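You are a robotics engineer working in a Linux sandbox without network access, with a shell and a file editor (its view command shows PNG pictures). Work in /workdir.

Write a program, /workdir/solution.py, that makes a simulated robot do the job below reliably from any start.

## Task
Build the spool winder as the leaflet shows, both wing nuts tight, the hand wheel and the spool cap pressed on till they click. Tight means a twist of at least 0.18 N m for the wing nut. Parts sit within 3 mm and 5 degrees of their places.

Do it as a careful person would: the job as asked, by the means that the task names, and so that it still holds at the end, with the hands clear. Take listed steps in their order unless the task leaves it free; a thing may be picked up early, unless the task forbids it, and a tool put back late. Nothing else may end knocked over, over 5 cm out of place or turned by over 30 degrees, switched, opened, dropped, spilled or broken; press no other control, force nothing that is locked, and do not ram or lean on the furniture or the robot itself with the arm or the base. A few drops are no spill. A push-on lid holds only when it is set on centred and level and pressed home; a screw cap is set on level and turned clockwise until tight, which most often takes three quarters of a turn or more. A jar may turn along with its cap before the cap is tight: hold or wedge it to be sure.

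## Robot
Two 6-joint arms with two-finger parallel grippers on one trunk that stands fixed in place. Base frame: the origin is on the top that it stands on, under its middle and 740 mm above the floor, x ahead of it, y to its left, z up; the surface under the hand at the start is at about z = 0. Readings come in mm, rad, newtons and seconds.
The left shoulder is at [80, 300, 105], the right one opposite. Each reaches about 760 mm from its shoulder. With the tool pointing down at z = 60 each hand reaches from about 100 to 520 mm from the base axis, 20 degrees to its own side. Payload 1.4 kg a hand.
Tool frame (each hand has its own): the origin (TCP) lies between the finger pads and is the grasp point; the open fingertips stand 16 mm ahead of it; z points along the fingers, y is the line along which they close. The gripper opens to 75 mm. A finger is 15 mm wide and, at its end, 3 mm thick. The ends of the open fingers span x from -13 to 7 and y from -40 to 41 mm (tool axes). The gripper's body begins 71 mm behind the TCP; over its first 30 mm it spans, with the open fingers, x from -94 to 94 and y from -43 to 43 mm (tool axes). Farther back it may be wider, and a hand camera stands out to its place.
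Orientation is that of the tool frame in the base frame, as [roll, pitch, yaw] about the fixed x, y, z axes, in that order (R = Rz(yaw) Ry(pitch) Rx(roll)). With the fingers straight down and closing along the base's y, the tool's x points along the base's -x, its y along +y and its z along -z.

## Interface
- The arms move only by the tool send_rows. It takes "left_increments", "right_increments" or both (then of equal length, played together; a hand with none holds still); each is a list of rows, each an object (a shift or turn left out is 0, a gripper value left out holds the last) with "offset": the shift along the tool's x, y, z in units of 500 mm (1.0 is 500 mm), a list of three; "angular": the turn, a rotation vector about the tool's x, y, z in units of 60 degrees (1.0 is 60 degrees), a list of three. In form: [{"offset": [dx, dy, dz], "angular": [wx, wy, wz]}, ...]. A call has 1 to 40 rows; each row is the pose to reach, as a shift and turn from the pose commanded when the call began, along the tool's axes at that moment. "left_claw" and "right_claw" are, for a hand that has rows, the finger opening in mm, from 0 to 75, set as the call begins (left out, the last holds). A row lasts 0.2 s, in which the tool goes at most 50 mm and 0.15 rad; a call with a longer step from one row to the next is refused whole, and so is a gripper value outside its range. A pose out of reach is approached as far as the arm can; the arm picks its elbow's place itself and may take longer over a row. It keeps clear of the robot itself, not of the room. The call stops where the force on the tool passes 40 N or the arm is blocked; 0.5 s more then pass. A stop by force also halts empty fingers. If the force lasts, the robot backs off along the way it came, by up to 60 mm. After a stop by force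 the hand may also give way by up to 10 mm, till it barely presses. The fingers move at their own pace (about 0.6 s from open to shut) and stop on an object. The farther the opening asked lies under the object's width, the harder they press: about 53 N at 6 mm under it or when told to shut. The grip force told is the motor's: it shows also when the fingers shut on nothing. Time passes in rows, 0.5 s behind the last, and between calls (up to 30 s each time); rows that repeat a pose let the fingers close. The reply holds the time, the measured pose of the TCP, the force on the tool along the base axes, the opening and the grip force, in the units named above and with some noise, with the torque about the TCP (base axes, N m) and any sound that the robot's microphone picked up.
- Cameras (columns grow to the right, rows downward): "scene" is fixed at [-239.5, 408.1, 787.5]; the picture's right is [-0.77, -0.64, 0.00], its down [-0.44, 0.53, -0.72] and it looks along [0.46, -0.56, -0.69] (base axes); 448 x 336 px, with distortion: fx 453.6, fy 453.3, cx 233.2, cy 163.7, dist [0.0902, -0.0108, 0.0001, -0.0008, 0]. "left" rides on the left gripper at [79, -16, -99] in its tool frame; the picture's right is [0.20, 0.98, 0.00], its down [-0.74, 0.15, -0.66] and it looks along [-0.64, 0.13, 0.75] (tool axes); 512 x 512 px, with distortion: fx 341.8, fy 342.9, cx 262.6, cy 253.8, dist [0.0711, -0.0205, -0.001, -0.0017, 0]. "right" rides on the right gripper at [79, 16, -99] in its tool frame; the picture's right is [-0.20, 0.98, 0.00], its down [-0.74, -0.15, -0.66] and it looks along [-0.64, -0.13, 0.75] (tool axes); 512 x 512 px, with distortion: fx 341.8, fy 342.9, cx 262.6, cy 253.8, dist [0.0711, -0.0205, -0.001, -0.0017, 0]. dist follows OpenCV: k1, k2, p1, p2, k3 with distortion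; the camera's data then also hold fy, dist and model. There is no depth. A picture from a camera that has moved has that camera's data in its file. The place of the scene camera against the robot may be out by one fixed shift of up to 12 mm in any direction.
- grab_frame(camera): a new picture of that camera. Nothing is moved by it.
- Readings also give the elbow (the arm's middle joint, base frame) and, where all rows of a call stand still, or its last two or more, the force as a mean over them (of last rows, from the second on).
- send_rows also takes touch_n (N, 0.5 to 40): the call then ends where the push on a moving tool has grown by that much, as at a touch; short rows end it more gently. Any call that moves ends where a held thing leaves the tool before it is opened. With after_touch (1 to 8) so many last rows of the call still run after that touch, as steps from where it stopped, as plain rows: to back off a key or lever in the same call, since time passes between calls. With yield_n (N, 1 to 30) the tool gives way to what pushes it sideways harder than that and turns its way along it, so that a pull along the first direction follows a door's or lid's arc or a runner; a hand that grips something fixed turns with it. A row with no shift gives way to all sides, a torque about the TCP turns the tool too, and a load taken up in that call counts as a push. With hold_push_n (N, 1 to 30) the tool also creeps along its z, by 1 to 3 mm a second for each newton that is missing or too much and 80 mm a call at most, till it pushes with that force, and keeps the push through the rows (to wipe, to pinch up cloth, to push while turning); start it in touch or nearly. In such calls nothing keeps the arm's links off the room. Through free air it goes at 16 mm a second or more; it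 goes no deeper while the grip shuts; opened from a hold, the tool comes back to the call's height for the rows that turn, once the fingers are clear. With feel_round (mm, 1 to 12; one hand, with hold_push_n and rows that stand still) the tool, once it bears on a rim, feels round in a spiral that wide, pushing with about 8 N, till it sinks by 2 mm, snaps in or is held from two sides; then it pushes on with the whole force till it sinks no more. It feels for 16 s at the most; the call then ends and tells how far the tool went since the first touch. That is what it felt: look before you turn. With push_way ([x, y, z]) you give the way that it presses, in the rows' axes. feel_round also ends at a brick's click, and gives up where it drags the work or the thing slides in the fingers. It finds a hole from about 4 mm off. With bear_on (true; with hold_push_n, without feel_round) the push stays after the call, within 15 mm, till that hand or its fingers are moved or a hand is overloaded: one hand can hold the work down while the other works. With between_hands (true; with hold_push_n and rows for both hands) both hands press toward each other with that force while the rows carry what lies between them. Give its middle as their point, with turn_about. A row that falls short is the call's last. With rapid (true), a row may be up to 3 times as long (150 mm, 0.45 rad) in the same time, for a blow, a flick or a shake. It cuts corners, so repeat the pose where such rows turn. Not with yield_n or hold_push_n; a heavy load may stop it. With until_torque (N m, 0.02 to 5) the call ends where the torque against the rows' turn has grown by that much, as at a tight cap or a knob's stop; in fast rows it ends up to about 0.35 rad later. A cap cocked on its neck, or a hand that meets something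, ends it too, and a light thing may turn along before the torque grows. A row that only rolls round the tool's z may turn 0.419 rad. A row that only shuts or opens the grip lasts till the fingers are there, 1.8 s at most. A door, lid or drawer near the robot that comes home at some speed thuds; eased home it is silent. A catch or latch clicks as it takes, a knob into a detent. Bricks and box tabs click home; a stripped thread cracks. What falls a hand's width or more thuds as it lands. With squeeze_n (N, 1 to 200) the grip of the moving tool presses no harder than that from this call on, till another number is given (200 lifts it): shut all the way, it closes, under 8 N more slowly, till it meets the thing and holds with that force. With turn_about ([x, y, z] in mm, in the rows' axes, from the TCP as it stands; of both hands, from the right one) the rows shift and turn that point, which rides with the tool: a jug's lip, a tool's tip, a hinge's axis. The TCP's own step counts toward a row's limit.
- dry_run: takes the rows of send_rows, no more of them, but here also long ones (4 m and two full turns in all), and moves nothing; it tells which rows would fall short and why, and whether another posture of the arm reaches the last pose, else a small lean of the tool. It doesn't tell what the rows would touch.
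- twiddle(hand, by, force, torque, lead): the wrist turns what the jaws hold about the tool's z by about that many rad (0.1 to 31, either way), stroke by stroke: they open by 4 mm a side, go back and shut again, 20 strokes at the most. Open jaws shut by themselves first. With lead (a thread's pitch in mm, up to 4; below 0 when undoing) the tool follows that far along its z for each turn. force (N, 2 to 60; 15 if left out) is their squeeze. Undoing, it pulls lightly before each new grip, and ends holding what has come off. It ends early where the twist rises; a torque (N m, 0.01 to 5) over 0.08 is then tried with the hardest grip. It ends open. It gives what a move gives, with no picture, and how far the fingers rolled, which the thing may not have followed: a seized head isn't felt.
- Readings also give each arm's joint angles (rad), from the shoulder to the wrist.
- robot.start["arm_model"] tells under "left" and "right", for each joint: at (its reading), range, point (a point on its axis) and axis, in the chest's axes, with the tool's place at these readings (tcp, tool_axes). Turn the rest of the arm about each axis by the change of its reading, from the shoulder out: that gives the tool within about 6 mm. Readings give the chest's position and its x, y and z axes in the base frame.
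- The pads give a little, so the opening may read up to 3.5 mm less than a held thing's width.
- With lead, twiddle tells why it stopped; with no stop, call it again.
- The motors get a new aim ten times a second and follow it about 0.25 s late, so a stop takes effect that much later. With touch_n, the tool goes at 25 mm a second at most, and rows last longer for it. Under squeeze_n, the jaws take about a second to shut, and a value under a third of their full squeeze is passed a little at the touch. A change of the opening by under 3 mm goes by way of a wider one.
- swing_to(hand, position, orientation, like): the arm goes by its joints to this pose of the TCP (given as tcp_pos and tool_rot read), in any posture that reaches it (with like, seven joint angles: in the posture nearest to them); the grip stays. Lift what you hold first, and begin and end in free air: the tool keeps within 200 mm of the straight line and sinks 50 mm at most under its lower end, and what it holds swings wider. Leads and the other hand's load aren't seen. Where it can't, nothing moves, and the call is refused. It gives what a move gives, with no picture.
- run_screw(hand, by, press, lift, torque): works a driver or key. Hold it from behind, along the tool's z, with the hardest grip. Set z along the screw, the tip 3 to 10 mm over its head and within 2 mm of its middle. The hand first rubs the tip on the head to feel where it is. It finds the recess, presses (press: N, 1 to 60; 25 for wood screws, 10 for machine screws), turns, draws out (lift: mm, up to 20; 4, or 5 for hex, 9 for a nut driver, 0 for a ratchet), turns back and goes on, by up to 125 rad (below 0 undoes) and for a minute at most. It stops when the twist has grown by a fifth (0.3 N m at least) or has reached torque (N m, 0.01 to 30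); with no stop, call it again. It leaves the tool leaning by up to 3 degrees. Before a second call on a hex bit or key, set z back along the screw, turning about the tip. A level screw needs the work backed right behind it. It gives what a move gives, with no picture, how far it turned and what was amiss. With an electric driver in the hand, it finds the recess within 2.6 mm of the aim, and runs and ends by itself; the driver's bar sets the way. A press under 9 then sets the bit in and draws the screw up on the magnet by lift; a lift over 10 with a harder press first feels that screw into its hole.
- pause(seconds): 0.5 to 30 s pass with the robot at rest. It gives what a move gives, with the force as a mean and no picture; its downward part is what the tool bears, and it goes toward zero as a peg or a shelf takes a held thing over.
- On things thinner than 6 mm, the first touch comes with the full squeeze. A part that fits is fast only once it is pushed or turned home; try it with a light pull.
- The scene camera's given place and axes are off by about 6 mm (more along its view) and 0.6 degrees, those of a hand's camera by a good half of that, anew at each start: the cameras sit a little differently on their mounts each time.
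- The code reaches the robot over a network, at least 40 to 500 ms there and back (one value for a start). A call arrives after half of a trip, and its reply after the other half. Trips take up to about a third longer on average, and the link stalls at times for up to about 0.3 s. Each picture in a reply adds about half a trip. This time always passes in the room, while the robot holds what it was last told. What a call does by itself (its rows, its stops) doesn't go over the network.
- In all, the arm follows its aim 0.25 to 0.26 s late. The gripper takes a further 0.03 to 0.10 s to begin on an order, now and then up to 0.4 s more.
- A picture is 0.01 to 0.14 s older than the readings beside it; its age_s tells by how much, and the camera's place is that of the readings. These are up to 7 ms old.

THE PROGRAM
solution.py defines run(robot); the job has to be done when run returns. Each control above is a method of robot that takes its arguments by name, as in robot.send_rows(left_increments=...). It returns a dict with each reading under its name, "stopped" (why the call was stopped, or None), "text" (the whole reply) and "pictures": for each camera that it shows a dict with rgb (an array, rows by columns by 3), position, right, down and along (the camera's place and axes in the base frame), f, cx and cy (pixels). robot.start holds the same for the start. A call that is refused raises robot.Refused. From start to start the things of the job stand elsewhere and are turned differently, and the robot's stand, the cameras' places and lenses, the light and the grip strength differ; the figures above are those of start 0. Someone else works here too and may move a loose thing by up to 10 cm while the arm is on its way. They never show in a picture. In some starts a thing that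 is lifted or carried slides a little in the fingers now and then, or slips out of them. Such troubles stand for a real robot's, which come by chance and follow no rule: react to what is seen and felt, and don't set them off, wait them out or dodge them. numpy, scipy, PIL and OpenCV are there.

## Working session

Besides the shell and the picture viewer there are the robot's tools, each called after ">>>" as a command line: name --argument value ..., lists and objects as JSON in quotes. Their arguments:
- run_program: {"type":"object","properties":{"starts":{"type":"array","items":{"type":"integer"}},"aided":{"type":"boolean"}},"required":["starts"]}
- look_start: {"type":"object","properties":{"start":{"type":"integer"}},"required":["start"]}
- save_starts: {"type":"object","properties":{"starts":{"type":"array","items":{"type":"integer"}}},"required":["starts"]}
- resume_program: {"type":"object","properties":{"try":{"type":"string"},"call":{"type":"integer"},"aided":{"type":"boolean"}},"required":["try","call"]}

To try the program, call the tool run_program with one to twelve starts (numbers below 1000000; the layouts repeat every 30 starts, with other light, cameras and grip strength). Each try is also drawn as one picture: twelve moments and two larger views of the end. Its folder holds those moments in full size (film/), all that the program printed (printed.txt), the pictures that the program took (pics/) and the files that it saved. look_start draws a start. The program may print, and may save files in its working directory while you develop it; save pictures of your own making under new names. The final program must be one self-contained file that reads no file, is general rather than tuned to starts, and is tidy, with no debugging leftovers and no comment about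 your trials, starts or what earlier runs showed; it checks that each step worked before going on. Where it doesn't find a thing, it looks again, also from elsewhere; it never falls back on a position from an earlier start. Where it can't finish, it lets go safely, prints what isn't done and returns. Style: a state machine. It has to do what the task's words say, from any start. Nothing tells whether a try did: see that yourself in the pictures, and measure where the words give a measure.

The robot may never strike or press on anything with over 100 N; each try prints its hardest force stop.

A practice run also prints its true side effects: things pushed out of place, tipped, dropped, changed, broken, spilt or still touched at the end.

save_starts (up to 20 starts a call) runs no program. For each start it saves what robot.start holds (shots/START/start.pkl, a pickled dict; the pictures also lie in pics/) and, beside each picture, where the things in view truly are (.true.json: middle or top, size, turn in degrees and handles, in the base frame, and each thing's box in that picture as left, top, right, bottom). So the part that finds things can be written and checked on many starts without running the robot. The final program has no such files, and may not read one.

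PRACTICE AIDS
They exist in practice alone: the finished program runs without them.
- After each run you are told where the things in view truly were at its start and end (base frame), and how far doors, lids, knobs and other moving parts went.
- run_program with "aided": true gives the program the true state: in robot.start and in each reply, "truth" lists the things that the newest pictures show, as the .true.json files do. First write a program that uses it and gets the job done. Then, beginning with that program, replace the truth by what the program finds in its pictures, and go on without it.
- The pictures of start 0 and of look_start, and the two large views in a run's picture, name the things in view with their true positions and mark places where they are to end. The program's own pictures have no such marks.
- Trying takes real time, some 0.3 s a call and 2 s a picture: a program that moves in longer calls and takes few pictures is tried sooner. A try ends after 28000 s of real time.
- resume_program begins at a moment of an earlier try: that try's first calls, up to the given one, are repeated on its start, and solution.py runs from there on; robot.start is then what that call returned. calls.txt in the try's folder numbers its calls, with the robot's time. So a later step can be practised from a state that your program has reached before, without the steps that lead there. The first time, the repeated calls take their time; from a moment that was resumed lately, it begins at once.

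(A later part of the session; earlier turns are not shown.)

```bash
cd /workdir; cat src/f_room.py
```

```text
# ---------------------------------------------------------------- keeping clear of things

TRAVEL_LEVEL = 100.0
ANY_TURN = tuple(np.arange(-180, 180, 15) * DEG)
ROBOT_PARTS = [Body(Kind("mast", "", (disc(55, 0, 38), disc(39, 0, 110), disc(28, 0, 700, x=-10))), np.eye(4)),
               *(Body(Kind("arm foot", "", (disc(38, 0, 75), Solid(42, 108, 0, 0, 5))), shift(*root))
                 for root in ROOT.values())]


class Room:
    """What is known to stand on the bench: modelled bodies, and a height map of everything else."""

    def __init__(self, views, bodies):
        self.bodies, grid = bodies, ground_grid(BENCH_AREA)
        evidence = mosaic(views, "bench", 0.0, BENCH_AREA)
        apart = np.min([solid.outside(apply(inverse(body.frame), grid))
                        for body in bodies + ROBOT_PARTS for solid in body.kind.solids], 0)
        bare = cv2.medianBlur(np.uint8((evidence > 0.05) | (apart < 14)), 7)
        self.open_bench = cv2.erode(bare, np.ones((15, 15), np.uint8)) > 0
        covered = cv2.medianBlur(np.uint8((evidence < -0.6) & (apart > 22)), 7) > 0
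        heights = np.zeros(covered.shape, np.float32)
        heights[covered] = self.carve(grid[covered], views)
        # Where the bench is hidden from a line across it up to its far edge, a leaflet leans over it.
        behind = np.cumprod(bare[::-1] == 0, 0)[::-1] * np.maximum.accumulate(covered, 0)
        foot = behind.argmax(0)
        across = np.min([np.abs(foot - np.roll(foot, by)) for by in (-4, 4)], 0) < 3
        heights = np.where(behind, across * np.minimum(2 * CELL * np.cumsum(behind * covered, 0), 270), heights)
        # The sides of these things are uncertain, so the map has a wide, a middling and a narrow layer.
        self.heights = np.dstack([cv2.morphologyEx(np.float32(heights), change, np.ones((1, size), np.uint8))
                                  for change, size in ((cv2.MORPH_DILATE, 9), (cv2.MORPH_DILATE, 3), (cv2.MORPH_ERODE, 5))])

    @staticmethod
    def carve(cells, views):
        """How high each cell may be built up, since no picture shows the bench through it."""
        heights = np.full(len(cells), 8.0)
        for level in range(8, 72, 8):
            solid = np.flatnonzero(heights == level)
            for view in views:
                pixels = view.project(cells[solid] + level * UP)
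                seen = np.flatnonzero(view.sees(pixels))
                solid = np.delete(solid, seen[likeness("bench", tints(view, pixels[seen])) > 0.9])
            heights[solid] += 8
        return heights

    def built_up(self, points):
        return sample(self.heights, (points[:, 1::-1] - BENCH_AREA[0, ::-1]) / CELL, cv2.INTER_NEAREST)

    def clearance(self, points, ignore=()):
        """Least distance of points from anything but the bare bench."""
        height = self.built_up(points)
        least = np.where(height > 0, np.maximum(0.5 * (points[:, 2:] - height), (3, 1.2, 0)), 50).min()
        for body in self.bodies + ROBOT_PARTS:
            if body not in ignore and norm(points[:, :2] - body.place[:2]).min() < body.kind.radius + 75:
                least = min(least, body.distance(points).min())
        return least

    def hand_clearance(self, tools, opening, ignore=()):
        """Room left round the hand at some tool poses; the palm is given a wider berth than the fingers."""
        fingers, palm = (np.vstack([apply(tool, points) for tool in tools]) for points in hand_points(round(opening)))
        return min(self.clearance(fingers, ignore), self.clearance(palm, ignore) / 2, palm[:, 2].min() - 3)

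    def others(self, *bodies):
        return [body for body in self.bodies if body not in bodies]

    def carried_by(self, body):
        """The axles that stand in a holder."""
        return [other for other in self.others(body) if body.kind is HOLDER and body.distance(other.place) < -2]

    def put(self, body, frame):
        """Notes a body at a new place, turned as little as its symmetry allows, with all that it carries."""
        if body.kind.period and not body.lean and frame[2, 2] > 0.9:
            turn = yaw_of(frame) - yaw_of(body.frame)
            frame = frame @ pose(rz(wrap(turn, body.kind.period) - turn))
        for rider in self.carried_by(body):
            rider.frame = frame @ inverse(body.frame) @ rider.frame
        body.frame, self.bodies = frame, self.others(body) + [body]

    def account_for(self, body):
        """Takes a body that has been recognised late out of the height map."""
        self.heights[body.distance(ground_grid(BENCH_AREA)) < 20] = 0

    def whereabouts(self, body):
        """How likely each place is for a lost body; one that has moved must be where the bench was bare."""
        def likely(place):
            bare = not self.built_up(place[None])[0, 1]
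            return close_to(body.place)(place) + (body in self.bodies) * (0.08 if bare else -0.25)
        return likely

    def free_spots(self, part, lean):
        """For each place on the bare bench, the frames in which a part could be put down there at a lean."""
        grid = ground_grid(BENCH_AREA) + UP
        free = self.open_bench & (np.min([body.distance(grid) for body in self.others(part) + ROBOT_PARTS], 0) > 20)
        for x, y in product(range(150, 460, 50), range(-550, 310, 50)):
            frames = [upright(x, y, 0, turn) @ lying(part.kind, lean) for turn in ANY_TURN]
            cells = [((apply(frame, part.kind.skin)[:, :2] - BENCH_AREA[0]) / CELL).astype(int) for frame in frames]
            frames = [frame for frame, under in zip(frames, cells) if free[tuple(under.T)].all()]
            if frames:
                yield frames

    def lofts(self, arm, tool, opening, load):
        """Poses above the given one from which the arm can travel, the most straight above it first."""
        points = np.vstack([*hand_points(round(opening)), load])
        out, own = (tool[:3, 3] - ROOT[arm.hand]) * (1, 1, 0), arm.own_clearance(arm.joints(tool), opening)
        ways = sorted(product((0, 15, 30, 60, 100, 150), (0, 5, 10, 15, 22, 30, 40, -20, -40), (0, 40, 80)),
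                      key=lambda way: way[0] + 0.7 * abs(way[1]) + way[2])
        for pull, lean, ahead in ways:
            axes = rot(lean * DEG * np.cross(unit(out), UP)) @ tool[:3, :3]
            raised = pose(axes, tool[:3, 3] + pull * np.sign(300 - norm(out)) * unit(out) + (ahead, 0, 0))
            raised[2, 3] = max(TRAVEL_LEVEL - (points @ axes[2]).min(), tool[2, 3])
            if arm.margin(raised) > 0.08 and self.clearance(apply(raised, points)) > 6:
                with suppress(NoWay):
                    passed = [arm.own_clearance(q, opening) for q in arm.line(raised, 25, tool, lead=0)]
                    if passed[-1] > 12 and min(passed) > min(own - 2, 10):
                        yield raised
        raise NoWay("there is no room to raise the hand")

    def route(self, arm, target, opening, load=np.zeros((0, 3))):
        """Joint angles that lead up, across and down to the target; `load` are points of a held part."""
        points = np.vstack([*hand_points(round(opening)), load])
        start, end = (next(self.lofts(arm, tool, opening, load)) for tool in (arm.tool, target))
        for radii, ahead in product(((0, 900), (220, 400), (250, 330), (190, 190)), (-np.inf, 200)):
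            corners = [arm.joints(start)]
            for tool in (start, end):
                out = (tool[:3, 3] - ROOT[arm.hand]) * (1, 1, 0)
                aside = shift(*(np.clip(norm(out), *radii) - norm(out)) * unit(out)) @ tool
                aside[0, 3] = max(aside[0, 3], ahead)
                if norm(aside[:3, 3] - tool[:3, 3]) > 1 and arm.margin(aside) > 0.05:
                    corners.append(arm.joints(aside))
            corners.append(arm.joints(end))
            passed = [q for a, b in zip(corners, corners[1:])
                      for q in np.linspace(a, b, int(8 * np.abs(b - a).max()) + 1)]
            if (self.clearance(np.vstack([apply(arm.model.tool(q), points) for q in passed])) > 3
                    and min(arm.own_clearance(q, opening) for q in passed) > 10):
                return arm.line(start, 30) + corners[1:] + arm.line(target, 35, end)
        raise NoWay("there is no clear way across the bench")
```

```bash
cd /workdir; cat src/g_plan.py
```

```text
# ---------------------------------------------------------------- the leaflet, and how to hold each part

TILTS = tuple(np.array([10, 0, 18, 26, -10, 33, -17, 40, -24, 46, -30, -36]) * DEG)
PINCH = -42 * DEG       # the tilt at which the very tips get a part away from the foot of the arm
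STEEP = 20 * DEG        # beyond this tilt the camera cannot tell well enough how a part sits in the fingers
DETOUR = 6.0            # cost of putting a part down on the way to its seat


@dataclass(frozen=True)
class Hold:
    """Where the fingers take a part: its width there, and the height down to which they reach."""
    width: float
    low: float
    turns: tuple = ANY_TURN

    def tool(self, turn, tilt):
        """The tool in the frame of the part; a leaning finger grips near its lower corner."""
        x = 3 * np.clip(tilt / (20 * DEG), -1, 1)
        place = (self.low + (5.5 - abs(x)) * np.sin(abs(tilt))) * UP + (tilt == PINCH) * rz(turn) @ (6, 0, -1.5)
        return pose(grip(turn, tilt), place) @ shift(-x, 0, -16)

    def above(self, kind, tool):
        """The shift from the grasp to where the hand first looks; a hand that leans back comes in aslant."""
        return max(42, kind.height - self.low + 10) * (UP if tool[2, 0] < 0.2 else tool[:3, 2] / tool[2, 2])

    @property
    def wide(self):
        return min(self.width + 14, FULLY_OPEN)

    @property
    def loose(self):
        return self.width + 9


@dataclass(frozen=True)
class LyingHold(Hold):
    """Takes a part that lies as in the frame `rest` across its axis, at the level `low` along that axis."""
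    rest: np.ndarray = None

    def tool(self, turn, tilt):
        tip = pose(grip(turn, tilt), apply(self.rest, self.low * UP)) @ shift(z=4)
        tip[2, 3] = max(tip[2, 3], 0.5 + 5.5 * np.sin(abs(tilt)))
        return inverse(self.rest) @ tip @ shift(z=-16)


HOLDS = {AXLE: Hold(8, 15), CRANK: Hold(14, 12.5), SMALL_IDLER: Hold(31, 2), LARGE_IDLER: Hold(43, 2),
         SPINDLE: Hold(14, 19), PILLAR: Hold(16, 3), BRIDGE: Hold(26, 1.8, (0, np.pi)),
         NUT: Hold(14, 2, (0, np.pi)), COLLAR: Hold(36, 1.8), WHEEL: Hold(56, 7),
         SPOOL: Hold(58, 16), CAP: Hold(26, 3), POST: Hold(16, 22), ROLLER: Hold(22, 1.8)}


@dataclass(frozen=True)
class Step:
    """One part and its seat on the base. Its underside first meets something at the level `mouth`."""
    kind: Kind
    x: float
    y: float
    z: float
    mouth: float
    turns: tuple = ANY_TURN
    clicks: bool = False

    @property
    def nudge(self):
        """The turn that may free the part where it hangs."""
        return 0.8 * np.pi / self.kind.teeth if self.kind.teeth else (0.6 if self.kind is BRIDGE else 10) * DEG

    def frame(self, turn, level=None):
        return upright(self.x, self.y, self.z if level is None else level, turn)

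    def way(self, turn):
        """Frames on the base through which the part gets to its seat."""
        if self.kind is NUT:
            return [self.frame(turn, self.mouth + HOVER)] + [self.frame(turn + BACK_TURN - by, self.mouth - 2)
                                                             for by in np.linspace(0, FIRST_STROKE, 10)]
        return [self.frame(turn, level) for level in np.linspace(self.mouth + HOVER, self.z, 3)]


AXLE_TOP, STUD_TOP, BRIDGE_TOP, SHAFT_TOP = 38.0, 44.8, 37.9, 72.8
HOVER = 15.0
FIRST_STROKE = 135 * DEG
BACK_TURN = 25 * DEG    # of the first stroke, kept in hand to get a nut off its stud again
PAST_WINGS = 42.0       # opening with which the fingers pass the wings of a nut
HOLD_DOWN = 13.0        # force on a nut that keeps the base from turning with it
WING_TIPS = Hold(30, 2)
LEAFLET = (*(Step(AXLE, x, ROW, 4, PLATE) for x in AXLE_X),
           *(Step(kind, x, ROW, PLATE, AXLE_TOP) for kind, x in zip((CRANK, SMALL_IDLER, LARGE_IDLER, SPINDLE), AXLE_X)),
           *(Step(PILLAR, x, ROW, PLATE, STUD_TOP) for x in STUD_X),
           Step(BRIDGE, 0, ROW, 30, SHAFT_TOP, turns=(0,)),
           *(Step(NUT, x, ROW, BRIDGE_TOP, STUD_TOP) for x in STUD_X),
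           Step(COLLAR, AXLE_X[3], ROW, BRIDGE_TOP, SHAFT_TOP),
           Step(WHEEL, AXLE_X[0], ROW, 40, 50, turns=(), clicks=True),
           Step(SPOOL, AXLE_X[3], ROW, 45.7, SHAFT_TOP),
           Step(CAP, AXLE_X[3], ROW, SHAFT_TOP, 80.7, clicks=True),
           Step(POST, 0, POST_Y, 4.2, PLATE),
           Step(ROLLER, 0, POST_Y, 51.2, 68.2))


@dataclass
class Move:
    """A way to take a part somewhere: `grasp` is the tool in the part's frame, `way` the frames it passes."""
    cost: float = np.inf
    arm: Arm = None
    part: Body = None
    hold: Hold = None
    grasp: np.ndarray = None
    way: list = None


def cheapest(moves):
    return min(moves, key=lambda move: move.cost, default=Move())


def lowered_to(frame):
    return [shift(z=height) @ frame for height in (30, 15, 0)]


class Planner:
    """Chooses arm, grasp and turn for a part; `failed` are tool poses that did not work before."""

    def __init__(self, room, arms, part, failed=()):
        self.room, self.arms, self.part, self.failed = room, arms, part, failed
        self.hold, self.known = HOLDS[part.kind], {}
        if part.lean:
            fall = FALLS[part.kind]
            self.hold = LyingHold(fall.width, fall.level, (0, np.pi), lying(part.kind, part.lean))

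    def awkwardness(self, arm, way, grasp, opening, force=0):
        tools = [frame @ grasp for frame in way]
        key = arm.hand, opening, len(way), (tools[-1].round(3) + 0.0).tobytes()
            self.known[key] = self.posture_cost(arm, tools, opening, force)

    def posture_cost(self, arm, tools, opening, force):
        """Cost of the postures along a way; infinite if one is out of reach or touches something."""
        if any(arm.margin(tool) < 0.08 for tool in tools[::-1]):
            return np.inf
        joints = [arm.joints(tool) for tool in tools]
        own = min(arm.own_clearance(arm.bearing_down(q, push), opening) for q, push in product(joints, {0, force}))
        clearance = self.room.hand_clearance(tools, opening, (self.part,)) if own > -10 else 0
        if clearance < 0.5:
            return np.inf
        return ((joints[0][5] + joints[-1][5]) ** 2 / 8 + 4 * ramp(min(map(arm.margin, tools)), 0.35, 0.08)
                + 5 * ramp(clearance, 6, 0) / clearance + 100 * ramp(own, 18, -10) ** 3
                + 30 * sum(ramp(np.linalg.norm((tools[0] - bad)[:3, :3]), 0.6, 0) for bad in self.failed
                           if norm((tools[0] - bad)[:3, 3]) < 20))

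    def carrying(self, arm, grasp, ways):
        """The best of some ways for a part that is held with this grasp."""
        return cheapest(Move(self.awkwardness(arm, way, grasp, self.hold.loose), arm, self.part, self.hold, grasp, way)
                        for way in ways)

    def direct(self, start, ways, to_seat=True):
        """The best move that takes the part from a frame along one of the ways."""
        best = Move()
        for tilt, arm, turn in product(TILTS if to_seat else (*TILTS, PINCH), self.arms, self.hold.turns):
            grasp, cost = self.hold.tool(turn, tilt), ((tilt - TILTS[0]) / (22 * DEG)) ** 2
            if to_seat:
                cost = 2.5 * cost + 12 * (abs(grasp[2, 0]) > np.sin(STEEP))
            if cost < best.cost:
                above = self.hold.above(self.part.kind, start @ grasp)
                way = [shift(*share * above) @ start for share in (1, 0.6, 0.3, 0)]
                cost += 0.5 * self.awkwardness(arm, way, grasp, self.hold.wide)
            if cost < best.cost:
                move = self.carrying(arm, grasp, ways)
                best = cheapest([best, replace(move, cost=move.cost + cost)])
        return best

    def spots(self, lean, goal):
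        """For each free place, the ways down to it; places between the part and its goal come first."""
        spots = sorted(self.room.free_spots(self.part, lean),
                       key=lambda frames: norm(norm(frames[0][:3, 3] - np.array([goal, self.part.place]))))
        return [[lowered_to(frame) for frame in frames] for frames in spots]

    def by_way_of_bench(self, ways):
        """The first of two moves, for a part that cannot go any of the ways in one."""
        options = []
        for spot in self.spots(self.part.lean, ways[0][-1][:3, 3]):
            for ends in [spot] if self.hold.turns == ANY_TURN else [[way] for way in spot[::3]]:
                first = self.direct(self.part.frame, ends, to_seat=False)
                second = self.direct(first.way[-1], ways) if first.arm else first
                if second.arm:
                    options.append(replace(first, cost=first.cost + DETOUR + second.cost))
            if len(options) >= 6:
                break
        return cheapest(options)

    def detour(self, ways):
        """A move to another place on the bench that helps the part on: one that rights it, or else shifts it."""
        if self.part.lean:
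            ways = sum(self.spots(FALLS[self.part.kind].rests[self.part.lean], ways[0][-1][:3, 3])[:10], [])
            move = self.direct(self.part.frame, ways, to_seat=False)
            if move.arm:
                return move
        return self.by_way_of_bench(ways)

    def viewing(self):
        """The best posture from which to look at the part."""
        above = [[shift(z=50) @ self.part.frame]]
        return cheapest(self.carrying(arm, self.hold.tool(turn, TILTS[0]), above)
                        for arm, turn in product(self.arms, ANY_TURN))

    def winding(self, seat):
        """The best half turn, or else quarter turn, in which to wind a nut down to its seat, again and again."""
        best = Move()
        for quarters, tilt, arm, turn in product((2, 1), sorted(TILTS, key=abs), self.arms, ANY_TURN):
            cost = (tilt / (10 * DEG)) ** 2 + (arm is not self.arms[0]) + 10 * (quarters == 1)
            if cost < best.cost:
                grasp = self.hold.tool(0, tilt)
                way = [seat @ pose(rz(turn - i * np.pi / 14)) for i in range(7 * quarters + 1)]
                cost += self.awkwardness(arm, way, grasp, PAST_WINGS, HOLD_DOWN)
                best = cheapest([best, Move(cost, arm, self.part, self.hold, grasp, way)])
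        return best
```

```bash
cd /workdir; cat src/h_job.py | head -330
```

```text
# ---------------------------------------------------------------- the job

# Radius, bearing, height, tilt and yaw of the poses from which each arm looks over the bench.
SURVEY = [(390, -45, 175, 15, 0), (390, -15, 175, 15, 0), (390, 15, 175, 15, 0), (390, 45, 175, 15, 0),
          (230, 30, 240, 22, 0), (290, -60, 155, 0, 0), (290, -20, 155, 0, -10), (280, 0, 160, -12, -85),
          (290, 20, 155, 0, 10), (280, 35, 160, -12, 85), (290, 60, 155, 0, 20), (165, 70, 155, 0, 0),
          (180, 35, 145, 0, -105), (165, 25, 155, 0, 0), (165, -25, 155, 0, 0), (180, -35, 145, 0, 105),
          (165, -70, 155, 0, 0)]
PARKED = (200, -70, 150)
GAP = 4.0               # height over the mouth at which a part is lined up
SEATED = 1.3            # a part is felt to be home when it is less than this above its seat
SEEN_SEATED = 2.2       # the same for what a picture shows
PROUD = 12.0            # up to this height above its seat a part can be let go and taken anew
PITCH = 1.0
THREAD = 6.05           # how far a wing nut runs down its stud
TIGHT = 0.33            # N m beyond the twist of a nut that runs freely
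MISSES = 4              # tries at the seat after which a part is put down and taken anew
PATIENCE = 260          # effort allowed for one step: 1 for each state and 10 for each setback


class Builder:
    """The state machine. Each state is a method that returns the next one."""

    def __init__(self, robot):
        self.arms, self.troubles = [Arm(robot, hand) for hand in SIDE], (Setback, robot.Refused)
        self.todo = list(LEAFLET)
        self.room = self.base = self.part = self.hold = self.grasp = None
        self.arm, self.holding = self.arms[-1], False
        self.origin = self.spot = None      # where the held part was taken, and where on the bench it is to go
        self.lost = None                    # a thing that has to be looked for
        self.pending = None                 # how to go on with a part that is to stay on its seat
        self.turn = self.level = self.stroke_end = self.stroke_length = 0.0
        self.unseen = 0                     # how often the part was sought on its seat since it was last held
        self.felt_on_seat = False
        self.effort = self.misses = 0
        self.failed, self.doubted, self.free_twists = [], [], []

    def advance(self, state):
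        self.effort += 1
        if self.effort > PATIENCE:
            return self.give_up()
        try:
            return state()
        except self.troubles as trouble:
            print(f"{state.__name__}: {trouble}")
            trace('SETBACK', state.__name__, trouble); self.setbacks = getattr(self, 'setbacks', 0) + 1  # DEV
            self.effort += 10
            return self.recover

    # ------------------------------------------------------------ helpers

    @property
    def step(self):
        return self.todo[0]

    def ways_to_seat(self):
        return [[self.base.frame @ frame for frame in self.step.way(turn)] for turn in self.step.turns]

    def over_seat(self, level, turn=None):
        """The tool pose that holds the part over its seat, with its underside at a level."""
        return self.base.frame @ self.step.frame(self.turn if turn is None else turn, level) @ self.grasp

    def on_base(self):
        """The frame of the held part on the base."""
        return inverse(self.base.frame) @ self.arm.tool @ inverse(self.grasp)

    def height(self):
        return self.on_base()[2, 3]

    def has_part(self):
        return -5.5 < self.arm.opening - self.hold.width < 2

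    def take_hold(self):
        self.arm.set_fingers(0)
        if not self.has_part():
            raise Setback(f"the fingers missed the {self.part.kind.name}")
        self.holding, self.unseen, self.felt_on_seat = True, 0, self.pending is not None

    def check_grip(self):
        self.part.frame = self.arm.tool @ inverse(self.grasp)
        if not self.has_part():
            raise Setback(f"the {self.part.kind.name} slipped out of the fingers")

    def let_go(self):
        arm = self.arm
        arm.set_fingers(max(self.hold.loose, arm.opening + 4))
        self.holding = False
        arm.lift(35, 8)

    def load(self):
        """Points of what the hand holds, in the tool frame."""
        return apply(inverse(self.grasp), self.part.kind.skin) if self.holding else np.zeros((0, 3))

    def rise(self):
        arm = self.arm
        for tool in islice(self.room.lofts(arm, arm.tool, arm.opening, self.load()), 0, None, 4):
            with suppress(NoWay):
                arm.play(arm.line(tool, 25))
                break
        if arm.adrift:
            arm.swing(arm.q)

    def travel(self, target, opening=None):
        """Goes up, across and down; a target that cannot be got to is noted for the planner."""
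        arm = self.arm
        if opening or arm.adrift:
            self.rise()
        if opening:
            arm.set_fingers(opening)
        try:
            arm.play(self.room.route(arm, target, arm.opening, self.load()) + arm.shake(arm.joints(target), rows=5))
        except NoWay:
            self.failed.append(target)
            raise

    def park(self):
        self.travel(around(self.arm.hand, *PARKED))

    def change_to(self, arm):
        if arm is not self.arm:
            self.park()
            self.arm = arm

    def see_on_bench(self, view, body):
        """Notes where exactly a picture from close by shows a loose thing."""
        others = self.room.others(body)
        if any(body in self.room.carried_by(other) for other in others):
            frame, share = body.frame, fit(view, body, (0.5, 0.5, 0.3, 0.02, 0.02, 0), others)[1] + 0.06
        else:
            turnable = body.lean > 0 or body.kind.period > 2
            start = settle(body, [view], 60 * DEG)[0] if turnable and body.kind.radius < 50 else body.frame
            frame, share = fit(view, Body(body.kind, start), (3, 3, 0, 0, 0, 0.05 * turnable), others,
                               search=shifts_within(5, 0.5))
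        trace('seen', body.kind.name, frame[:3, 3] - body.place, 'turn %.1f' % (norm(rotvec(frame @ inverse(body.frame))) / DEG), round(share, 2)); keep(view, 'approach', Body(body.kind, frame))  # DEV
        if share < 0.48:
            self.lost = body
            self.doubted.append(replace(body))
            raise Setback(f"the {body.kind.name} is not where it was")
        self.room.put(body, frame)

    def see_base(self, view, *in_front):
        """Follows the base, which slides easily, in a picture taken over the seat."""
        seat = apply(self.base.frame, (self.step.x, self.step.y, 0))
        old = self.base.frame  # DEV
        frame, share = track(view, self.base, seat, [*in_front, *self.room.others(self.base)])
        trace('   base', apply(frame, (self.step.x, self.step.y, 0)) - seat, 'yaw %.2f' % (wrap(yaw_of(frame) - yaw_of(old)) / DEG), 'z %.2f' % frame[2, 3], round(share, 2))  # DEV
        if share < 0.45:
            keep(view, 'baselost', self.base)  # DEV
            self.lost = self.base
            raise Setback("the base is not where it was")
        self.base.frame = frame

    def see_on_seat(self, view, level, reach):
        """The level at which a picture shows the part on the axis of its seat, and the share of its edges."""
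        part = Body(self.step.kind, self.base.frame @ self.step.frame(self.turn, level))
        frame, share = fit(view, part, (0.1, 0.1, 2, 0, 0, 0.05 * (part.kind.period > 0)), [self.base],
                           search=np.arange(-2, reach + 0.1, 0.25)[:, None] * UP)
        trace('   on seat', apply(inverse(self.base.frame @ self.step.frame(0)), frame[:3, 3]), round(share, 2)); keep(view, 'seat', Body(part.kind, frame), self.base)  # DEV
        return (inverse(self.base.frame) @ frame)[2, 3], share

    def find_on_seat(self, level, reach):
        """The same for a part that has been let go, in a new picture."""
        view = self.arm.look()
        self.part.frame = self.base.frame @ self.step.frame(self.turn, level)
        self.see_base(view, self.part)
        level, share = self.see_on_seat(view, level, reach)
        self.unseen += 1
        if share < 0.33:
            raise Setback(f"the {self.part.kind.name} is not on its seat")
        return level, share

    def see_in_hand(self, view, level=None):
        """Measures the grasp anew; a part that rests on something is known to be at that level."""
        part, resting = self.part, level is not None
        part.frame = view.tool @ inverse(self.grasp)
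        old, axes = part.frame, rz(yaw_of(view.tool @ pose(rz(np.pi / 2))) - np.pi / 2)  # DEV
        if resting:
            part.frame = shift(z=level - (inverse(self.base.frame) @ part.frame)[2, 3]) @ part.frame
        frame, share = fit_held(view, part, resting, 0.3 - 0.08 * resting * min(self.misses, 3))
        trace('   in hand', (frame[:3, 3] - old[:3, 3]) @ axes, rotvec(frame @ inverse(old)) @ axes / DEG, round(share, 2)); keep(view, 'hand', Body(part.kind, frame))  # DEV
        if share > 0.35:
            part.frame, self.grasp = frame, inverse(frame) @ view.tool

    def landing(self):
        """By how much the part would miss the mouth if only the shoulder sank, the gap, and its rates by joint."""
        arm, step = self.arm, self.step
        bottom = (arm.tool @ inverse(self.grasp))[:3, 3]
        rates = jacobian(arm.hand, arm.q + arm.model.errors[:6])
        rates = rates[:3] + np.cross(rates[3:].T, bottom - arm.tool[:3, 3]).T
        miss = bottom - apply(self.base.frame, (step.x, step.y, step.mouth - 0.5))
        return miss - rates[:, 1] * miss[2] / rates[2, 1], miss[2] - 0.5, rates

    def sink(self):
        """Jiggles the part down, a few mm at a time, till it is home or stays put."""
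        arm, before = self.arm, np.inf
        while self.step.z + SEATED < self.height() < before - 1.5:
            before = self.height()
            path = arm.line(self.over_seat(max(before - 6, self.step.z - 3)), 2, lead=0.5)
            arm.play([q + 0.4 * SHAKE * (-1) ** i for i, q in enumerate(path)] + path[-1:])
            trace('   sunk', self.on_base()[:3, 3] - self.step.frame(0)[:3, 3], arm.reply[arm.hand + '_force'])  # DEV

    def stroke(self, start, end, lift=0.0):
        """Joint angles that take the hand round the stud."""
        turns = np.linspace(start, end, int(abs(end - start) / 0.125) + 2)
        return self.arm.follow([self.over_seat(self.level + lift, turn) for turn in turns])

    def screw_to(self, turn, force):
        """Turns the held nut while bearing down on it, and reckons how far down that takes it."""
        self.arm.play([self.arm.bearing_down(q, force) for q in self.stroke(self.turn, turn)])
        self.level, self.turn = max(self.level - PITCH * (self.turn - turn) / (2 * np.pi), self.step.z), turn

    def shift_grasp(self, strokes):
        """Moves the grasp back round the nut; after an odd quarter turn it is on the tips of the wings."""
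        angle = strokes * self.stroke_length
        self.grasp, self.stroke_end = pose(rz(angle)) @ self.grasp, self.stroke_end - angle
        self.hold = HOLDS[NUT] if abs(self.grasp[1, 1]) > 0.5 else WING_TIPS

    def ease_off(self, force):
        self.arm.play([self.arm.bearing_down(self.arm.q, share * force) for share in (0.7, 0.4, 0.15)]
                      + self.arm.shake(self.arm.q, 0.5, 3))

    # ------------------------------------------------------------ finding and choosing

    def survey(self):
        """Looks over the whole bench, calibrates the arms and takes stock."""
        views = []
        for arm in self.arms:
            for spot in SURVEY:
                arm.swing(backward(arm.hand, around(arm.hand, *spot)))
                views.append(arm.look())
            arm.swing(backward(arm.hand, around(arm.hand, *PARKED)))
        models, miss = calibrate(views)
        trace('calibrated', round(miss, 2)); keep_survey(views, models)  # DEV
        if miss > 1.0:
            raise Setback("the pictures of the bench do not agree")
        for arm in self.arms:
            arm.model = models[arm.hand]
        bodies = take_stock(views, [BASE, HOLDER], ROBOT_PARTS, close_to((300, -150, 0)))
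        if len(bodies) < 2:
            raise Setback("the base or the axles are not in sight")
        self.base, holder = sorted(bodies, key=lambda body: body.kind is HOLDER)
        bodies += take_stock(views, [step.kind for step in LEAFLET if step.kind is not AXLE],
                             ROBOT_PARTS + bodies, close_to(self.base.place))
        self.room = Room(views, bodies + axles_in(holder, views))
        return self.choose

    def search(self):
        """Looks for a thing round the place where it was, and then all over the bench."""
        lost, room, views = self.lost, self.room, [self.arm.look()]
        near = lost.place[:2] + np.array([[-1], [1]]) * (130 + lost.kind.radius)
        lookouts = [(arm, backward(arm.hand, around(arm.hand, *spot))) for arm, spot in product(self.arms, SURVEY)
                    if not self.holding or (arm is self.arm and spot[0] > 200)]
        known = room.others(lost, *room.carried_by(lost)) + ROBOT_PARTS + self.doubted[-3:-1]
        nearest = best_lookouts([arm.model.camera(q) for arm, q in lookouts], ground_grid(near)[::8, ::8])
        for chosen, area in ((nearest, near), (sorted(set(range(len(lookouts))) - set(nearest)), BENCH_AREA)):
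            for arm, q in (lookouts[i] for i in chosen):
                with suppress(NoWay):
                    self.change_to(arm)
                    self.travel(arm.model.tool(q), None if self.holding else FULLY_OPEN)
                    views.append(arm.look())
                    keep(views[-1], 'search')  # DEV
            for found in take_stock(views, [lost.kind], known, room.whereabouts(lost), area, leans_of(lost.kind)):
                trace('found', lost.kind.name, found.place, 'lean', found.lean, 'moved', found.place - lost.place)  # DEV
                room.put(lost, found.frame)
                room.account_for(lost)
                self.lost = None
                return self.recover
        self.doubted = []
        raise Setback(f"the {lost.kind.name} is nowhere to be seen")

    def choose(self):
        """Picks the part, arm and grasp for the next step."""
        if not self.todo:
            return self.finish
        step = self.step
        if not step.turns:
            return self.read_square
        planners = [Planner(self.room, self.arms, body, self.failed)
                    for body in self.room.bodies if body.kind is step.kind]
        if not planners:
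            self.lost = Body(step.kind, self.base.frame)
            return self.search
        ways, self.spot = self.ways_to_seat(), None
        move = cheapest(planner.direct(planner.part.frame, ways) for planner in planners
                        if not planner.part.lean or step.kind in (AXLE, POST))
        detour = cheapest(planner.detour(ways) for planner in planners if move.cost > DETOUR + 1)
        if detour.cost < move.cost:
            move, self.spot = detour, detour.way[-1]
        if not move.arm:
            self.lost = planners[0].part
            raise Setback(f"there is no way to take the {step.kind.name} to its seat")
        self.change_to(move.arm)
        self.part, self.hold, self.grasp = move.part, move.hold, move.grasp
        self.turn = yaw_of(inverse(self.base.frame) @ move.way[0])
        trace('==', step.kind.name, move.arm.hand, self.part.place, 'lean', self.part.lean, 'cost', round(move.cost, 1), 'tilt', *(round(np.degrees(np.arcsin(-(f @ self.grasp)[2, 0]))) for f in (self.part.frame, move.way[0])), 'turn', round(self.turn / DEG), '' if self.spot is None else f'FERRY {self.spot[:2, 3]}')  # DEV
        return self.approach

    def read_square(self):
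        """Looks how the square end of the crank is turned, since the hand wheel has to match it."""
        step = self.step
        move = Planner(self.room, self.arms, Body(CAP, self.base.frame @ step.frame(0))).viewing()
        if not move.arm:
            raise Setback("there is no way to look at the crank")
        self.change_to(move.arm)
        self.travel(move.way[0] @ move.grasp, FULLY_OPEN)
        view = self.arm.look()
        self.see_base(view)
        turn = square_turn(view, self.base.frame @ step.frame(0, step.mouth))
        trace('square', round(turn / DEG, 1)); keep(view, 'square', Body(CRANK, self.base.frame @ step.frame(turn, PLATE)))  # DEV
        self.todo[0] = replace(step, turns=tuple(turn + np.arange(4) * np.pi / 2))
        return self.choose

    # ------------------------------------------------------------ fetching

    def approach(self):
        """Goes over the part and looks where exactly it is."""
        part, room, before = self.part, self.room, self.part.frame
        above = shift(*self.hold.above(part.kind, before @ self.grasp)) @ before @ self.grasp
        self.travel(above, self.hold.wide)
        self.failed.append(above)
        view = self.arm.look()
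        for body in [other for other in room.bodies if part in room.carried_by(other)] + [part]:
            self.see_on_bench(view, body)
        change = inverse(before) @ part.frame
        if norm(change[:3, 3]) < 4 and norm(rotvec(change)) < 15 * DEG:
            return self.pick
        self.failed.pop()
        return self.choose
```

```bash
cd /workdir; cat src/h_job.py | tail -n +331
```

```text
    def pick(self):
        arm, part = self.arm, self.part
        arm.go(part.frame @ self.grasp, 12)
        off = arm.tool[:3, 3] - (part.frame @ self.grasp)[:3, 3]
        if off[2] > 3.5:
            raise Setback("the fingers came down on something")
        self.take_hold()
        trace('closed', arm.opening, 'off', off)  # DEV
        self.grasp = inverse(pose(self.grasp[:3, :3].T, apply(inverse(arm.tool), part.place) * (1, 0, 1)))
        self.origin, arm.clicked = part.frame, False
        self.room.bodies.remove(part)
        arm.lift(16, 5)
        return self.carry

    def carry(self):
        self.check_grip()
        self.travel(self.over_seat(self.step.mouth + HOVER) if self.spot is None
                    else shift(z=HOVER) @ self.spot @ self.grasp)
        self.check_grip()
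        return self.align if self.spot is None else self.set_down

    def set_down(self):
        """Puts the part on the bench, from where it can be taken with a better grasp."""
        arm = self.arm
        self.see_in_hand(arm.look())
        arm.go(shift(z=-0.7) @ self.spot @ self.grasp, 5)
        trace('set down', (arm.tool @ inverse(self.grasp))[:3, 3] - self.spot[:3, 3], arm.reply[arm.hand + '_force'])  # DEV
        self.room.put(self.part, self.spot)
        self.lost, self.misses = self.part if self.spot[2, 2] < 0.999 else None, 0
        self.let_go()
        return self.search if self.lost else self.choose

    # ------------------------------------------------------------ fitting

    def align(self):
        """Brings the part just over the mouth of its seat, with both in the picture."""
        arm, part = self.arm, self.part
        view = arm.look()
        self.see_in_hand(view)
        self.see_base(view, part)
        # After repeated misses the aim wanders round the place that the pictures give.
        aside = rz(2.4 * self.misses) @ (0.6 * np.sqrt(max(self.misses - 1, 0)), 0, 0)
        _, _, rates = self.landing()
        arm.go(shift(*aside + rates[:, 1] * GAP / rates[2, 1]) @ self.over_seat(self.step.mouth), 6)
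        lag = np.zeros(6)
        for attempt in range(6):
            self.check_grip()
            self.see_base(arm.look(), part)
            miss, gap, rates = self.landing()
            trace('   miss', miss, 'gap', round(gap, 2))  # DEV
            if norm(miss - aside) < 0.5 + 0.08 * attempt:
                break
            lag += arm.aim - arm.q
            q = np.where(WRIST, arm.q + lag / (attempt + 1.7), arm.aim)
            q[3:5] -= np.linalg.solve(rates[:2, 3:5], (miss - aside)[:2])
            arm.play(arm.shake(q, WRIST))
        return self.land

    def land(self):
        """Lowers the part into the mouth by the shoulder alone, so that the other joints stay stuck."""
        arm = self.arm
        _, gap, rates = self.landing()
        landed = arm.aim.copy()
        landed[1] = arm.q[1] + FRICTION_LAG[1] - (gap + 4) / rates[2, 1]
        arm.play(np.linspace(arm.aim, landed, 8)[2:])
        trace('landed', round(self.height() - self.step.mouth, 2), arm.reply[arm.hand + '_force'])  # DEV
        self.check_grip()
        return self.start_thread if self.step.kind is NUT else self.work_down

    def work_down(self):
        """Works the part down to its seat; where it hangs, it is lifted and turned a little."""
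        arm, step = self.arm, self.step
        for nudge in (1, -2, 1.5, 0):
            self.sink()
            if arm.clicked and step.clicks or self.height() < (step.mouth - 3 if step.clicks else step.z + SEATED):
                return self.press
            if not nudge or (self.height() > step.mouth - 2 and step.kind is not WHEEL):
                break
            level = self.height() + 3
            self.turn += nudge * step.nudge
            trace('   nudge', nudge)  # DEV
            arm.play(arm.line(shift(z=3) @ arm.tool))
            arm.go(self.over_seat(level))
        view = arm.look()
        self.check_grip()
        self.see_base(view, self.part)
        self.misses += 1
        if self.height() > step.mouth - 2:
            self.see_in_hand(view, step.mouth)
        elif self.see_on_seat(view, step.z, PROUD)[0] < step.z + SEATED:
            return self.press
        elif self.misses % 2 == 0 and self.height() < min(step.mouth - 4, step.z + PROUD - 1):
            return self.press
        raise Setback(f"the {step.kind.name} does not go down")

    def press(self):
        """Pushes the part home: lightly, or harder and harder till it clicks."""
        arm, step = self.arm, self.step
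        self.pending = self.revisit
        for force in (8, 12, 16, 20, 24) if step.clicks else (4,):
            arm.play(arm.shake(arm.bearing_down(arm.joints(self.over_seat(self.height())), force), 0.7, 5))
            trace('   pressed', force, self.on_base()[:3, 3] - step.frame(0)[:3, 3], arm.reply[arm.hand + '_force'], arm.clicked)  # DEV
            if arm.clicked:
                break
        self.ease_off(force)
        return self.release

    def release(self):
        self.turn = yaw_of(self.on_base())
        self.let_go()
        return self.verify

    def revisit(self):
        self.travel(self.over_seat(self.step.z + 35 + 12 * self.unseen), self.hold.wide)
        return self.verify

    def verify(self):
        """Ticks the step off if the part is clearly seen on its seat; else takes hold of it again."""
        step = self.step
        self.level, share = self.find_on_seat(step.z, PROUD)
        proud = self.level > step.z + (1.0 if step.clicks and not self.arm.clicked else SEEN_SEATED)
        trace('VERIFY', step.kind.name, round(self.level - step.z, 2))  # DEV
        if proud or (share < 0.55 and not self.felt_on_seat):
            if step.kind is NUT:
                return self.straddle
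            self.arm.set_fingers(self.hold.loose)
            self.arm.go(self.over_seat(self.level), 10)
            self.take_hold()
            self.pending = None
            return self.work_down
        self.base.kind = joined(self.base.kind, step.kind, step.frame(self.turn))
        self.base.frame = upright(*self.base.place[:2], 0, yaw_of(self.base.frame))
        self.todo.pop(0)
        self.effort, self.misses, self.failed, self.doubted, self.pending = 0, 0, [], [], None
        self.setbacks = 0  # DEV
        return self.choose

    # ------------------------------------------------------------ wing nuts

    def start_thread(self):
        """Gives the nut its first stroke and lets go if it is seen to sit on the stud; else turns it back."""
        arm, step, first = self.arm, self.step, self.turn + BACK_TURN
        self.level, self.pending = step.z + THREAD, self.straddle
        arm.play(arm.shake(arm.bearing_down(arm.q, 3), 0.7))
        self.screw_to(first - FIRST_STROKE, 3.5)
        self.ease_off(3)
        view = arm.look()
        self.check_grip()
        self.see_base(view, self.part)
        self.see_in_hand(view, self.level)
        trace('thread', self.on_base()[:3, 3] - step.frame(0)[:3, 3])  # DEV
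        if norm(self.on_base()[:2, 3] - (step.x, step.y)) > 1.8:
            self.screw_to(first, 0)
            self.pending, self.misses = None, self.misses + 1
            raise Setback("the wing nut is beside its stud")
        self.turn = yaw_of(self.on_base())
        self.let_go()
        return self.straddle

    def straddle(self):
        """Brings the open fingers down round the nut, in a posture that suits the strokes."""
        arms = sorted(self.arms, key=lambda arm: arm is not self.arm)
        move = Planner(self.room, arms, self.part, self.failed).winding(self.base.frame @ self.step.frame(0))
        if not move.arm:
            raise Setback("there is no room to turn the wing nut")
        self.change_to(move.arm)
        self.failed.append(move.way[0] @ move.grasp)
        start, self.stroke_end = (yaw_of(inverse(self.base.frame) @ move.way[i]) for i in (0, -1))
        self.grasp, self.stroke_length, self.free_twists = move.grasp, (start - self.stroke_end) % (2 * np.pi), [0.05]
        self.shift_grasp(np.ceil((self.stroke_end + 0.06 - self.turn) / self.stroke_length))
        trace('straddle', move.arm.hand, round(move.cost, 1), 'tilt', round(np.degrees(np.arcsin(-self.grasp[2, 0]))), round(self.turn / DEG), round(self.stroke_end / DEG), 'length', round(self.stroke_length / DEG))  # DEV
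        self.travel(self.over_seat(self.level + 25), PAST_WINGS)
        self.see_base(self.arm.look(), self.part)
        self.arm.go(self.over_seat(self.level + 0.5), 10)
        return self.regrip

    def regrip(self):
        """Looks whether the nut is as far down as reckoned, and takes hold of it again."""
        seen, _ = self.find_on_seat(self.level, 2)
        trace('regrip seen %.2f reckoned %.2f' % (seen - self.step.z, self.level - self.step.z), self.on_base()[:3, 3] - (self.step.x, self.step.y, self.level))  # DEV
        self.level = max(np.clip(self.level, seen - 2, seen + 1.2), self.step.z)
        if norm(self.on_base()[:3, 3] - (self.step.x, self.step.y, self.level)) > 1.8:
            self.arm.go(self.over_seat(self.level + 0.5))
        self.take_hold()
        return self.wind

    def wind(self):
        """Turns the nut briskly, to the end of the stroke or till it is half a turn from its seat."""
        free = 2 * np.pi * ((self.level - self.step.z) / PITCH - 0.5)
        if free > 0.3:
            self.screw_to(max(self.turn - free, self.stroke_end), 2.5)
            self.free_twists.append(self.arm.twist)
            trace('   wound', self.on_base()[:3, 3] - self.step.frame(0)[:3, 3], self.arm.twist)  # DEV
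        return self.tighten if self.turn > self.stroke_end else self.reach_back

    def tighten(self):
        """Turns on by small steps, bearing down so that the base stays put, till the nut holds back."""
        arm, force, twists = self.arm, HOLD_DOWN, [0.0]
        arm.play([arm.bearing_down(arm.q, share * force) for share in (0.25, 0.5, 0.75, 1)])
        while self.turn > self.stroke_end and np.mean(twists[-2:]) < TIGHT:
            self.screw_to(max(self.turn - (4 if twists[-1] > 0.12 else 9) * DEG, self.stroke_end), force)
            twists.append(arm.twist - np.median(self.free_twists))
        trace('   tighten to %.0f' % (self.turn / DEG), 'level %.2f' % (self.level - self.step.z), np.array(twists[1:]))  # DEV
        self.ease_off(force)
        if np.mean(twists[-2:]) < TIGHT:
            return self.reach_back
        self.pending = self.revisit
        return self.release

    def reach_back(self):
        """Opens past the wings and goes back for the next stroke."""
        arm = self.arm
        arm.set_fingers(PAST_WINGS)
        self.holding, back = False, self.stroke(self.turn, self.turn + self.stroke_length, lift=3)
        self.shift_grasp(1)
        arm.play(back + arm.shake(arm.joints(self.over_seat(self.level + 0.5)), rows=6))
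        return self.regrip

    # ------------------------------------------------------------ setbacks and the end

    def recover(self):
        """Gets the hand into the open after a setback and decides where to go on."""
        if self.room is None:
            return self.survey
        arm = self.arm
        if self.holding and self.pending:
            self.holding, self.turn = False, yaw_of(self.on_base())
        if self.holding and not self.has_part():
            self.note_fall()
        if arm.tool[2, 3] < TRAVEL_LEVEL:
            with suppress(NoWay):
                arm.play([arm.q])
            if self.part and not self.holding:
                self.let_go()
            arm.lift(45, 4)
        self.rise()
        if self.pending and self.unseen >= 3:
            self.pending, self.lost = None, self.part
            self.room.put(self.part, self.part.frame)
        if self.lost:
            return self.search
        return self.pending or (self.try_again if self.holding else self.choose)

    def note_fall(self):
        """Guesses where a part that slipped has got to: on to its seat, back into the holder, or on the bench."""
        part, way = self.part, (self.arm.tool - self.origin)[:3, 3] * (1, 1, 0)
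        self.holding = False
        if norm(self.on_base()[:2, 3] - (self.step.x, self.step.y)) < 6:
            self.pending = self.revisit
            return
        self.room.put(part, self.origin)
        if part.kind is not AXLE or norm(way) > 25:
            part.frame, self.lost = shift(*0.8 * way) @ self.origin, part

    def try_again(self):
        """Takes the held part to its seat once more, unless that keeps failing."""
        planner = Planner(self.room, self.arms, self.part, self.failed)
        move = planner.carrying(self.arm, self.grasp, self.ways_to_seat())
        if self.spot is not None or not move.arm or self.misses >= MISSES:
            return self.put_aside
        self.turn = yaw_of(inverse(self.base.frame) @ move.way[0])
        return self.carry

    def put_aside(self):
        """Chooses a place on the bench for the held part, so that its step can begin afresh."""
        planner = Planner(self.room, self.arms, self.part, self.failed)
        move = planner.carrying(self.arm, self.grasp, sum(planner.spots(0, self.arm.tool[:3, 3])[:20], []))
        if move.arm:
            self.spot, self.todo[0] = move.way[-1], LEAFLET[-len(self.todo)]
        return self.carry

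    def give_up(self):
        """Puts down what the hand still holds, and ends."""
        with suppress(*self.troubles):
            self.recover()
            if self.holding:
                self.put_aside()
                if self.carry() == self.set_down:
                    self.set_down()
        return self.finish()

    def finish(self):
        if self.room:
            with suppress(*self.troubles):
                self.park()
        print("Not done: " + ", ".join(step.kind.name for step in self.todo) if self.todo else "The winder is built.")


def run(robot):
    builder = Builder(robot)
    state = builder.survey
    while state:
        state = builder.advance(state)
```

```bash
cd /workdir; cat dev/lib.py; grep -n "wing nut" runs/027_start3/out.txt | head; awk '/== wing nut/{f=1} f' runs/027_start3/out.txt | head -50 | cut -c1-170
```

```text
import os,glob,pickle,time,sys
os.environ.setdefault('OPENBLAS_NUM_THREADS','1')
for _f in sorted(glob.glob('/workdir/src/*.py')): exec(compile(open(_f).read(),_f,'exec'))
np.set_printoptions(precision=2,suppress=True,linewidth=190)
def pics(d): return [l for l in pickle.load(open(f'/workdir/runs/{d}/log.pkl','rb')) if l['kind']=='pic']
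def toview(l): return View(l['pic'],l['hand'],read_joints(l['r'],l['hand']),l['r'][l['hand']+'_gripper_width'])
def tile(ims,n):
    ims=list(ims);ims+= [np.zeros_like(ims[0])]*(-len(ims)%n)
    return np.vstack([np.hstack(ims[i:i+n]) for i in range(0,len(ims),n)])
def save(im,n='a'): cv2.imwrite(f'/workdir/tmp/{n}.png',im[...,::-1] if im.ndim==3 else im)
def truth(L):
    th={}
    for l in L:
        for t in l.get('truth') or []: th[(t['name'],tuple(t.get('centre',t.get('top'))))]=t
    return list(th.values())
def crop(v,centre,r,n=256,pts=(),text=None,flip=False):
    c=v.project(np.array(centre,float)) if len(centre)==3 else np.array(centre,float);k=n/2/r
    im=cv2.warpAffine(np.clip(v.colours()*230,0,255).astype('u1'),np.array([[1/k,0,c[0]-r],[0,1/k,c[1]-r]]),(n,n),flags=cv2.INTER_CUBIC|cv2.WARP_INVERSE_MAP)
    for P,col in zip(pts,[(0,255,0),(255,0,255),(0,255,255),(255,0,0)]):
        for u in (P-c+r)*k:
            if np.abs(u).max()<3000: cv2.circle(im,tuple(np.round(u*8).astype(int)),6,col,-1,cv2.LINE_AA,3)
    if flip: im=np.ascontiguousarray(im[::-1,::-1])
    if text: cv2.putText(im,text,(2,12),0,.42,(0,0,0),3,cv2.LINE_AA);cv2.putText(im,text,(2,12),0,.42,(255,255,255),1,cv2.LINE_AA)
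    return im
def load(st): return pickle.load(open(f'/workdir/tmp/S{st}.pkl','rb'))
TN={'winder base':BASE,'axle holder':HOLDER,'steel axle':AXLE,'crank gear':CRANK,'small idler gear':SMALL_IDLER,'large idler gear':LARGE_IDLER,'spindle gear':SPINDLE,'winder pillar':PILLAR,'winder bridge':BRIDGE,'wing nut':NUT,'spool collar':COLLAR,'hand wheel':WHEEL,'empty sample spool':SPOOL,'spool cap':CAP,'guide post':POST,'guide roller':ROLLER}
def tbodies(T,A=np.eye(4)): return [Body(TN[t['name']],A@upright(*t['centre'][:2],t['foot_top_z'][0],t['yaw']*DEG)) for t in T if t['name'] in TN]
def overlay(v,b,n=256,others=(),text=None,r=None,more=()):
    pts=[]
    for bb in (b,*more):
        P,_=bb.edges(v.eye);pts.append(v.project(P[visible(v,P,bb,[o for o in others if o is not bb])]))
    c=apply(b.frame,b.kind.height/2*UP)
    return crop(v,c,r or max(b.kind.radius,b.kind.height/2.4)*1.35*342/norm(v.eye-c),n,pts,text)
def kept(run):
    o=[]
    for f in sorted(glob.glob(f'/workdir/runs/{run}/k/*.pkl')):
        v,tag,step,B,n,*tr=pickle.load(open(f,'rb'));v.truth=tr[0] if tr else [];v.rgb=cv2.imdecode(v.rgb,-1);v.clear=cv2.imdecode(v.clear,-1)
        for b in B: b.kind=next((k for k in TN.values() if k.name==b.kind.name and k is not BASE),b.kind)
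        o.append((v,tag,step,B,n))
    return o
def trace(*a): pass
def keep(*a): pass
def keep_survey(*a): pass
def surveyed(run):
    V,M=pickle.load(open(f'/workdir/runs/{run}/survey.pkl','rb'))
    for v in V: v.rgb=cv2.imdecode(v.rgb,-1);v.clear=cv2.imdecode(v.clear,-1)
    return V,M
223: 260   423 == wing nut right [346.5 126.    0. ] lean 0 cost 2.4 tilt 18 18 turn -180 
224: 264   432 seen wing nut [ 2.13 -0.21 -0.  ] turn 0.0 0.69
248: 291   483 SETBACK regrip the wing nut is not on its seat
255: 303   501 SETBACK regrip the fingers missed the wing nut
261: 314   522 SETBACK regrip the wing nut is not on its seat
262: 458   772 SETBACK search the wing nut is nowhere to be seen
263: 598  1044 SETBACK search the wing nut is nowhere to be seen
264: 738  1318 SETBACK search the wing nut is nowhere to be seen
265: 878  1592 SETBACK search the wing nut is nowhere to be seen
266:1018  1866 found wing nut [ 115.  -741.5    0. ] lean 0 moved [-213.96 -619.77  -44.02]
 260   423 == wing nut right [346.5 126.    0. ] lean 0 cost 2.4 tilt 18 18 turn -180 
 264   432 seen wing nut [ 2.13 -0.21 -0.  ] turn 0.0 0.69
 266   436 closed 12.5 off [-0.54 -1.16  0.09]
 269   443    in hand [ 0.95 -0.26  0.02] [ 0.    0.05 -0.  ] 0.74
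 269   443       TRUE [ 2.51 -1.59 22.1 ] yaw 0.0 tilt 1 | mine [-0.54 -0.99 20.25]
 269   443    base [-0.78  0.45  0.22] yaw -0.23 z 0.18 0.74
 271   446    base [ 0.18 -0.59  0.27] yaw -0.13 z 0.38 0.72
 271   446    miss [0.87 0.59 0.  ] gap 3.77
 273   449    base [-0.5  -0.02  0.28] yaw 0.09 z 0.60 0.76
 273   449    miss [-0.18 -0.35  0.  ] gap 3.36
 274   451 landed -2.38 [-0.6, -0.6, 2.1]
 278   459    base [ 1.42  0.02 -0.63] yaw 0.27 z -0.01 0.78
 278   459    in hand [-0.84 -0.17  0.37] [-0.    0.04  0.  ] 0.78
 278   459       TRUE [-0.55 -3.48  7.1 ] yaw -111.0 tilt 1 | mine [ 0.36 -1.57  5.75]
 278   459 thread [ 0.36 -1.57  5.75]
 280   463 straddle right 1.7 tilt 0 70 30 length 180
 284   468    base [ 0.04  0.1  -0.34] yaw 0.12 z -0.38 0.78
 286   471    base [ 0.01 -0.22  0.07] yaw 0.04 z -0.34 0.77
 286   471    on seat [-0.02  0.02  7.16] 0.37
 286   471       TRUE [-0.73 -8.48 -5.9 ] yaw -123.0 tilt 41 | mine [-0.02  0.02  7.16]
 286   471 regrip seen 7.16 reckoned 5.74 [0.3 0.  0.1]
 288   475    wound [ 0.02 -0.79  5.16] 0.02
 291   483    base [-0.03  0.68  0.11] yaw -0.15 z -0.24 0.81
 291   483    on seat [ 0.01 -0.02  3.93] 0.31
 291   483       TRUE [  4.92 -18.68 -27.9 ] yaw -156.0 tilt 123 | mine [ 0.01 -0.02  3.93]
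 291   483 SETBACK regrip the wing nut is not on its seat
 296   491 straddle right 5.2 tilt -10 30 -120 length 180
 300   496    base [-0.51  0.01  0.17] yaw -0.13 z -0.06 0.83
 302   500    base [-0.13  0.15  0.06] yaw 0.24 z 0.00 0.67
 302   500    on seat [-0.   -0.    8.14] 0.41
 302   500       TRUE [  4.92 -18.68 -27.9 ] yaw -156.0 tilt 123 | mine [-0.   -0.    8.14]
 302   500 regrip seen 8.14 reckoned 5.63 [ 0.79  0.01 -0.81]
 303   501 SETBACK regrip the fingers missed the wing nut
 308   509 straddle right 5.8 tilt -10 30 0 length 180
 312   519    base [ 0.37 -0.81 -0.22] yaw -0.04 z -0.16 0.91
 314   522    base [ 0.85 -0.26 -0.21] yaw -0.07 z -0.35 0.89
 314   522    on seat [ 0.  -0.   8.1] 0.21
 314   522       TRUE [  4.92 -18.68 -27.9 ] yaw -156.0 tilt 123 | mine [ 0.  -0.   8.1]
 314   522 SETBACK regrip the wing nut is not on its seat
 458   772 SETBACK search the wing nut is nowhere to be seen
 598  1044 SETBACK search the wing nut is nowhere to be seen
 738  1318 SETBACK search the wing nut is nowhere to be seen
 878  1592 SETBACK search the wing nut is nowhere to be seen
1018  1866 found wing nut [ 115.  -741.5    0. ] lean 0 moved [-213.96 -619.77  -44.02]
1019  1897 == wing nut right [ 115.  -741.5    0. ] lean 0 cost 0.0 tilt 10 10 turn -180 
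1023  1904 seen wing nut [ 0.1  -0.01 -0.  ] turn 7.0 0.69
1025  1909 closed 10.6 off [-0.34  0.74 -1.15]
1028  1918    in hand [ 0.88 -0.22  0.03] [-0.    0.02 -0.  ] 1.0
1028  1918       TRUE [  4.92 -18.68 -27.9 ] yaw -156.0 tilt 123 | mine [-1.12  1.22 19.87]
1028  1918    base [-1.26  1.27  0.41] yaw 0.04 z 0.05 0.83
```

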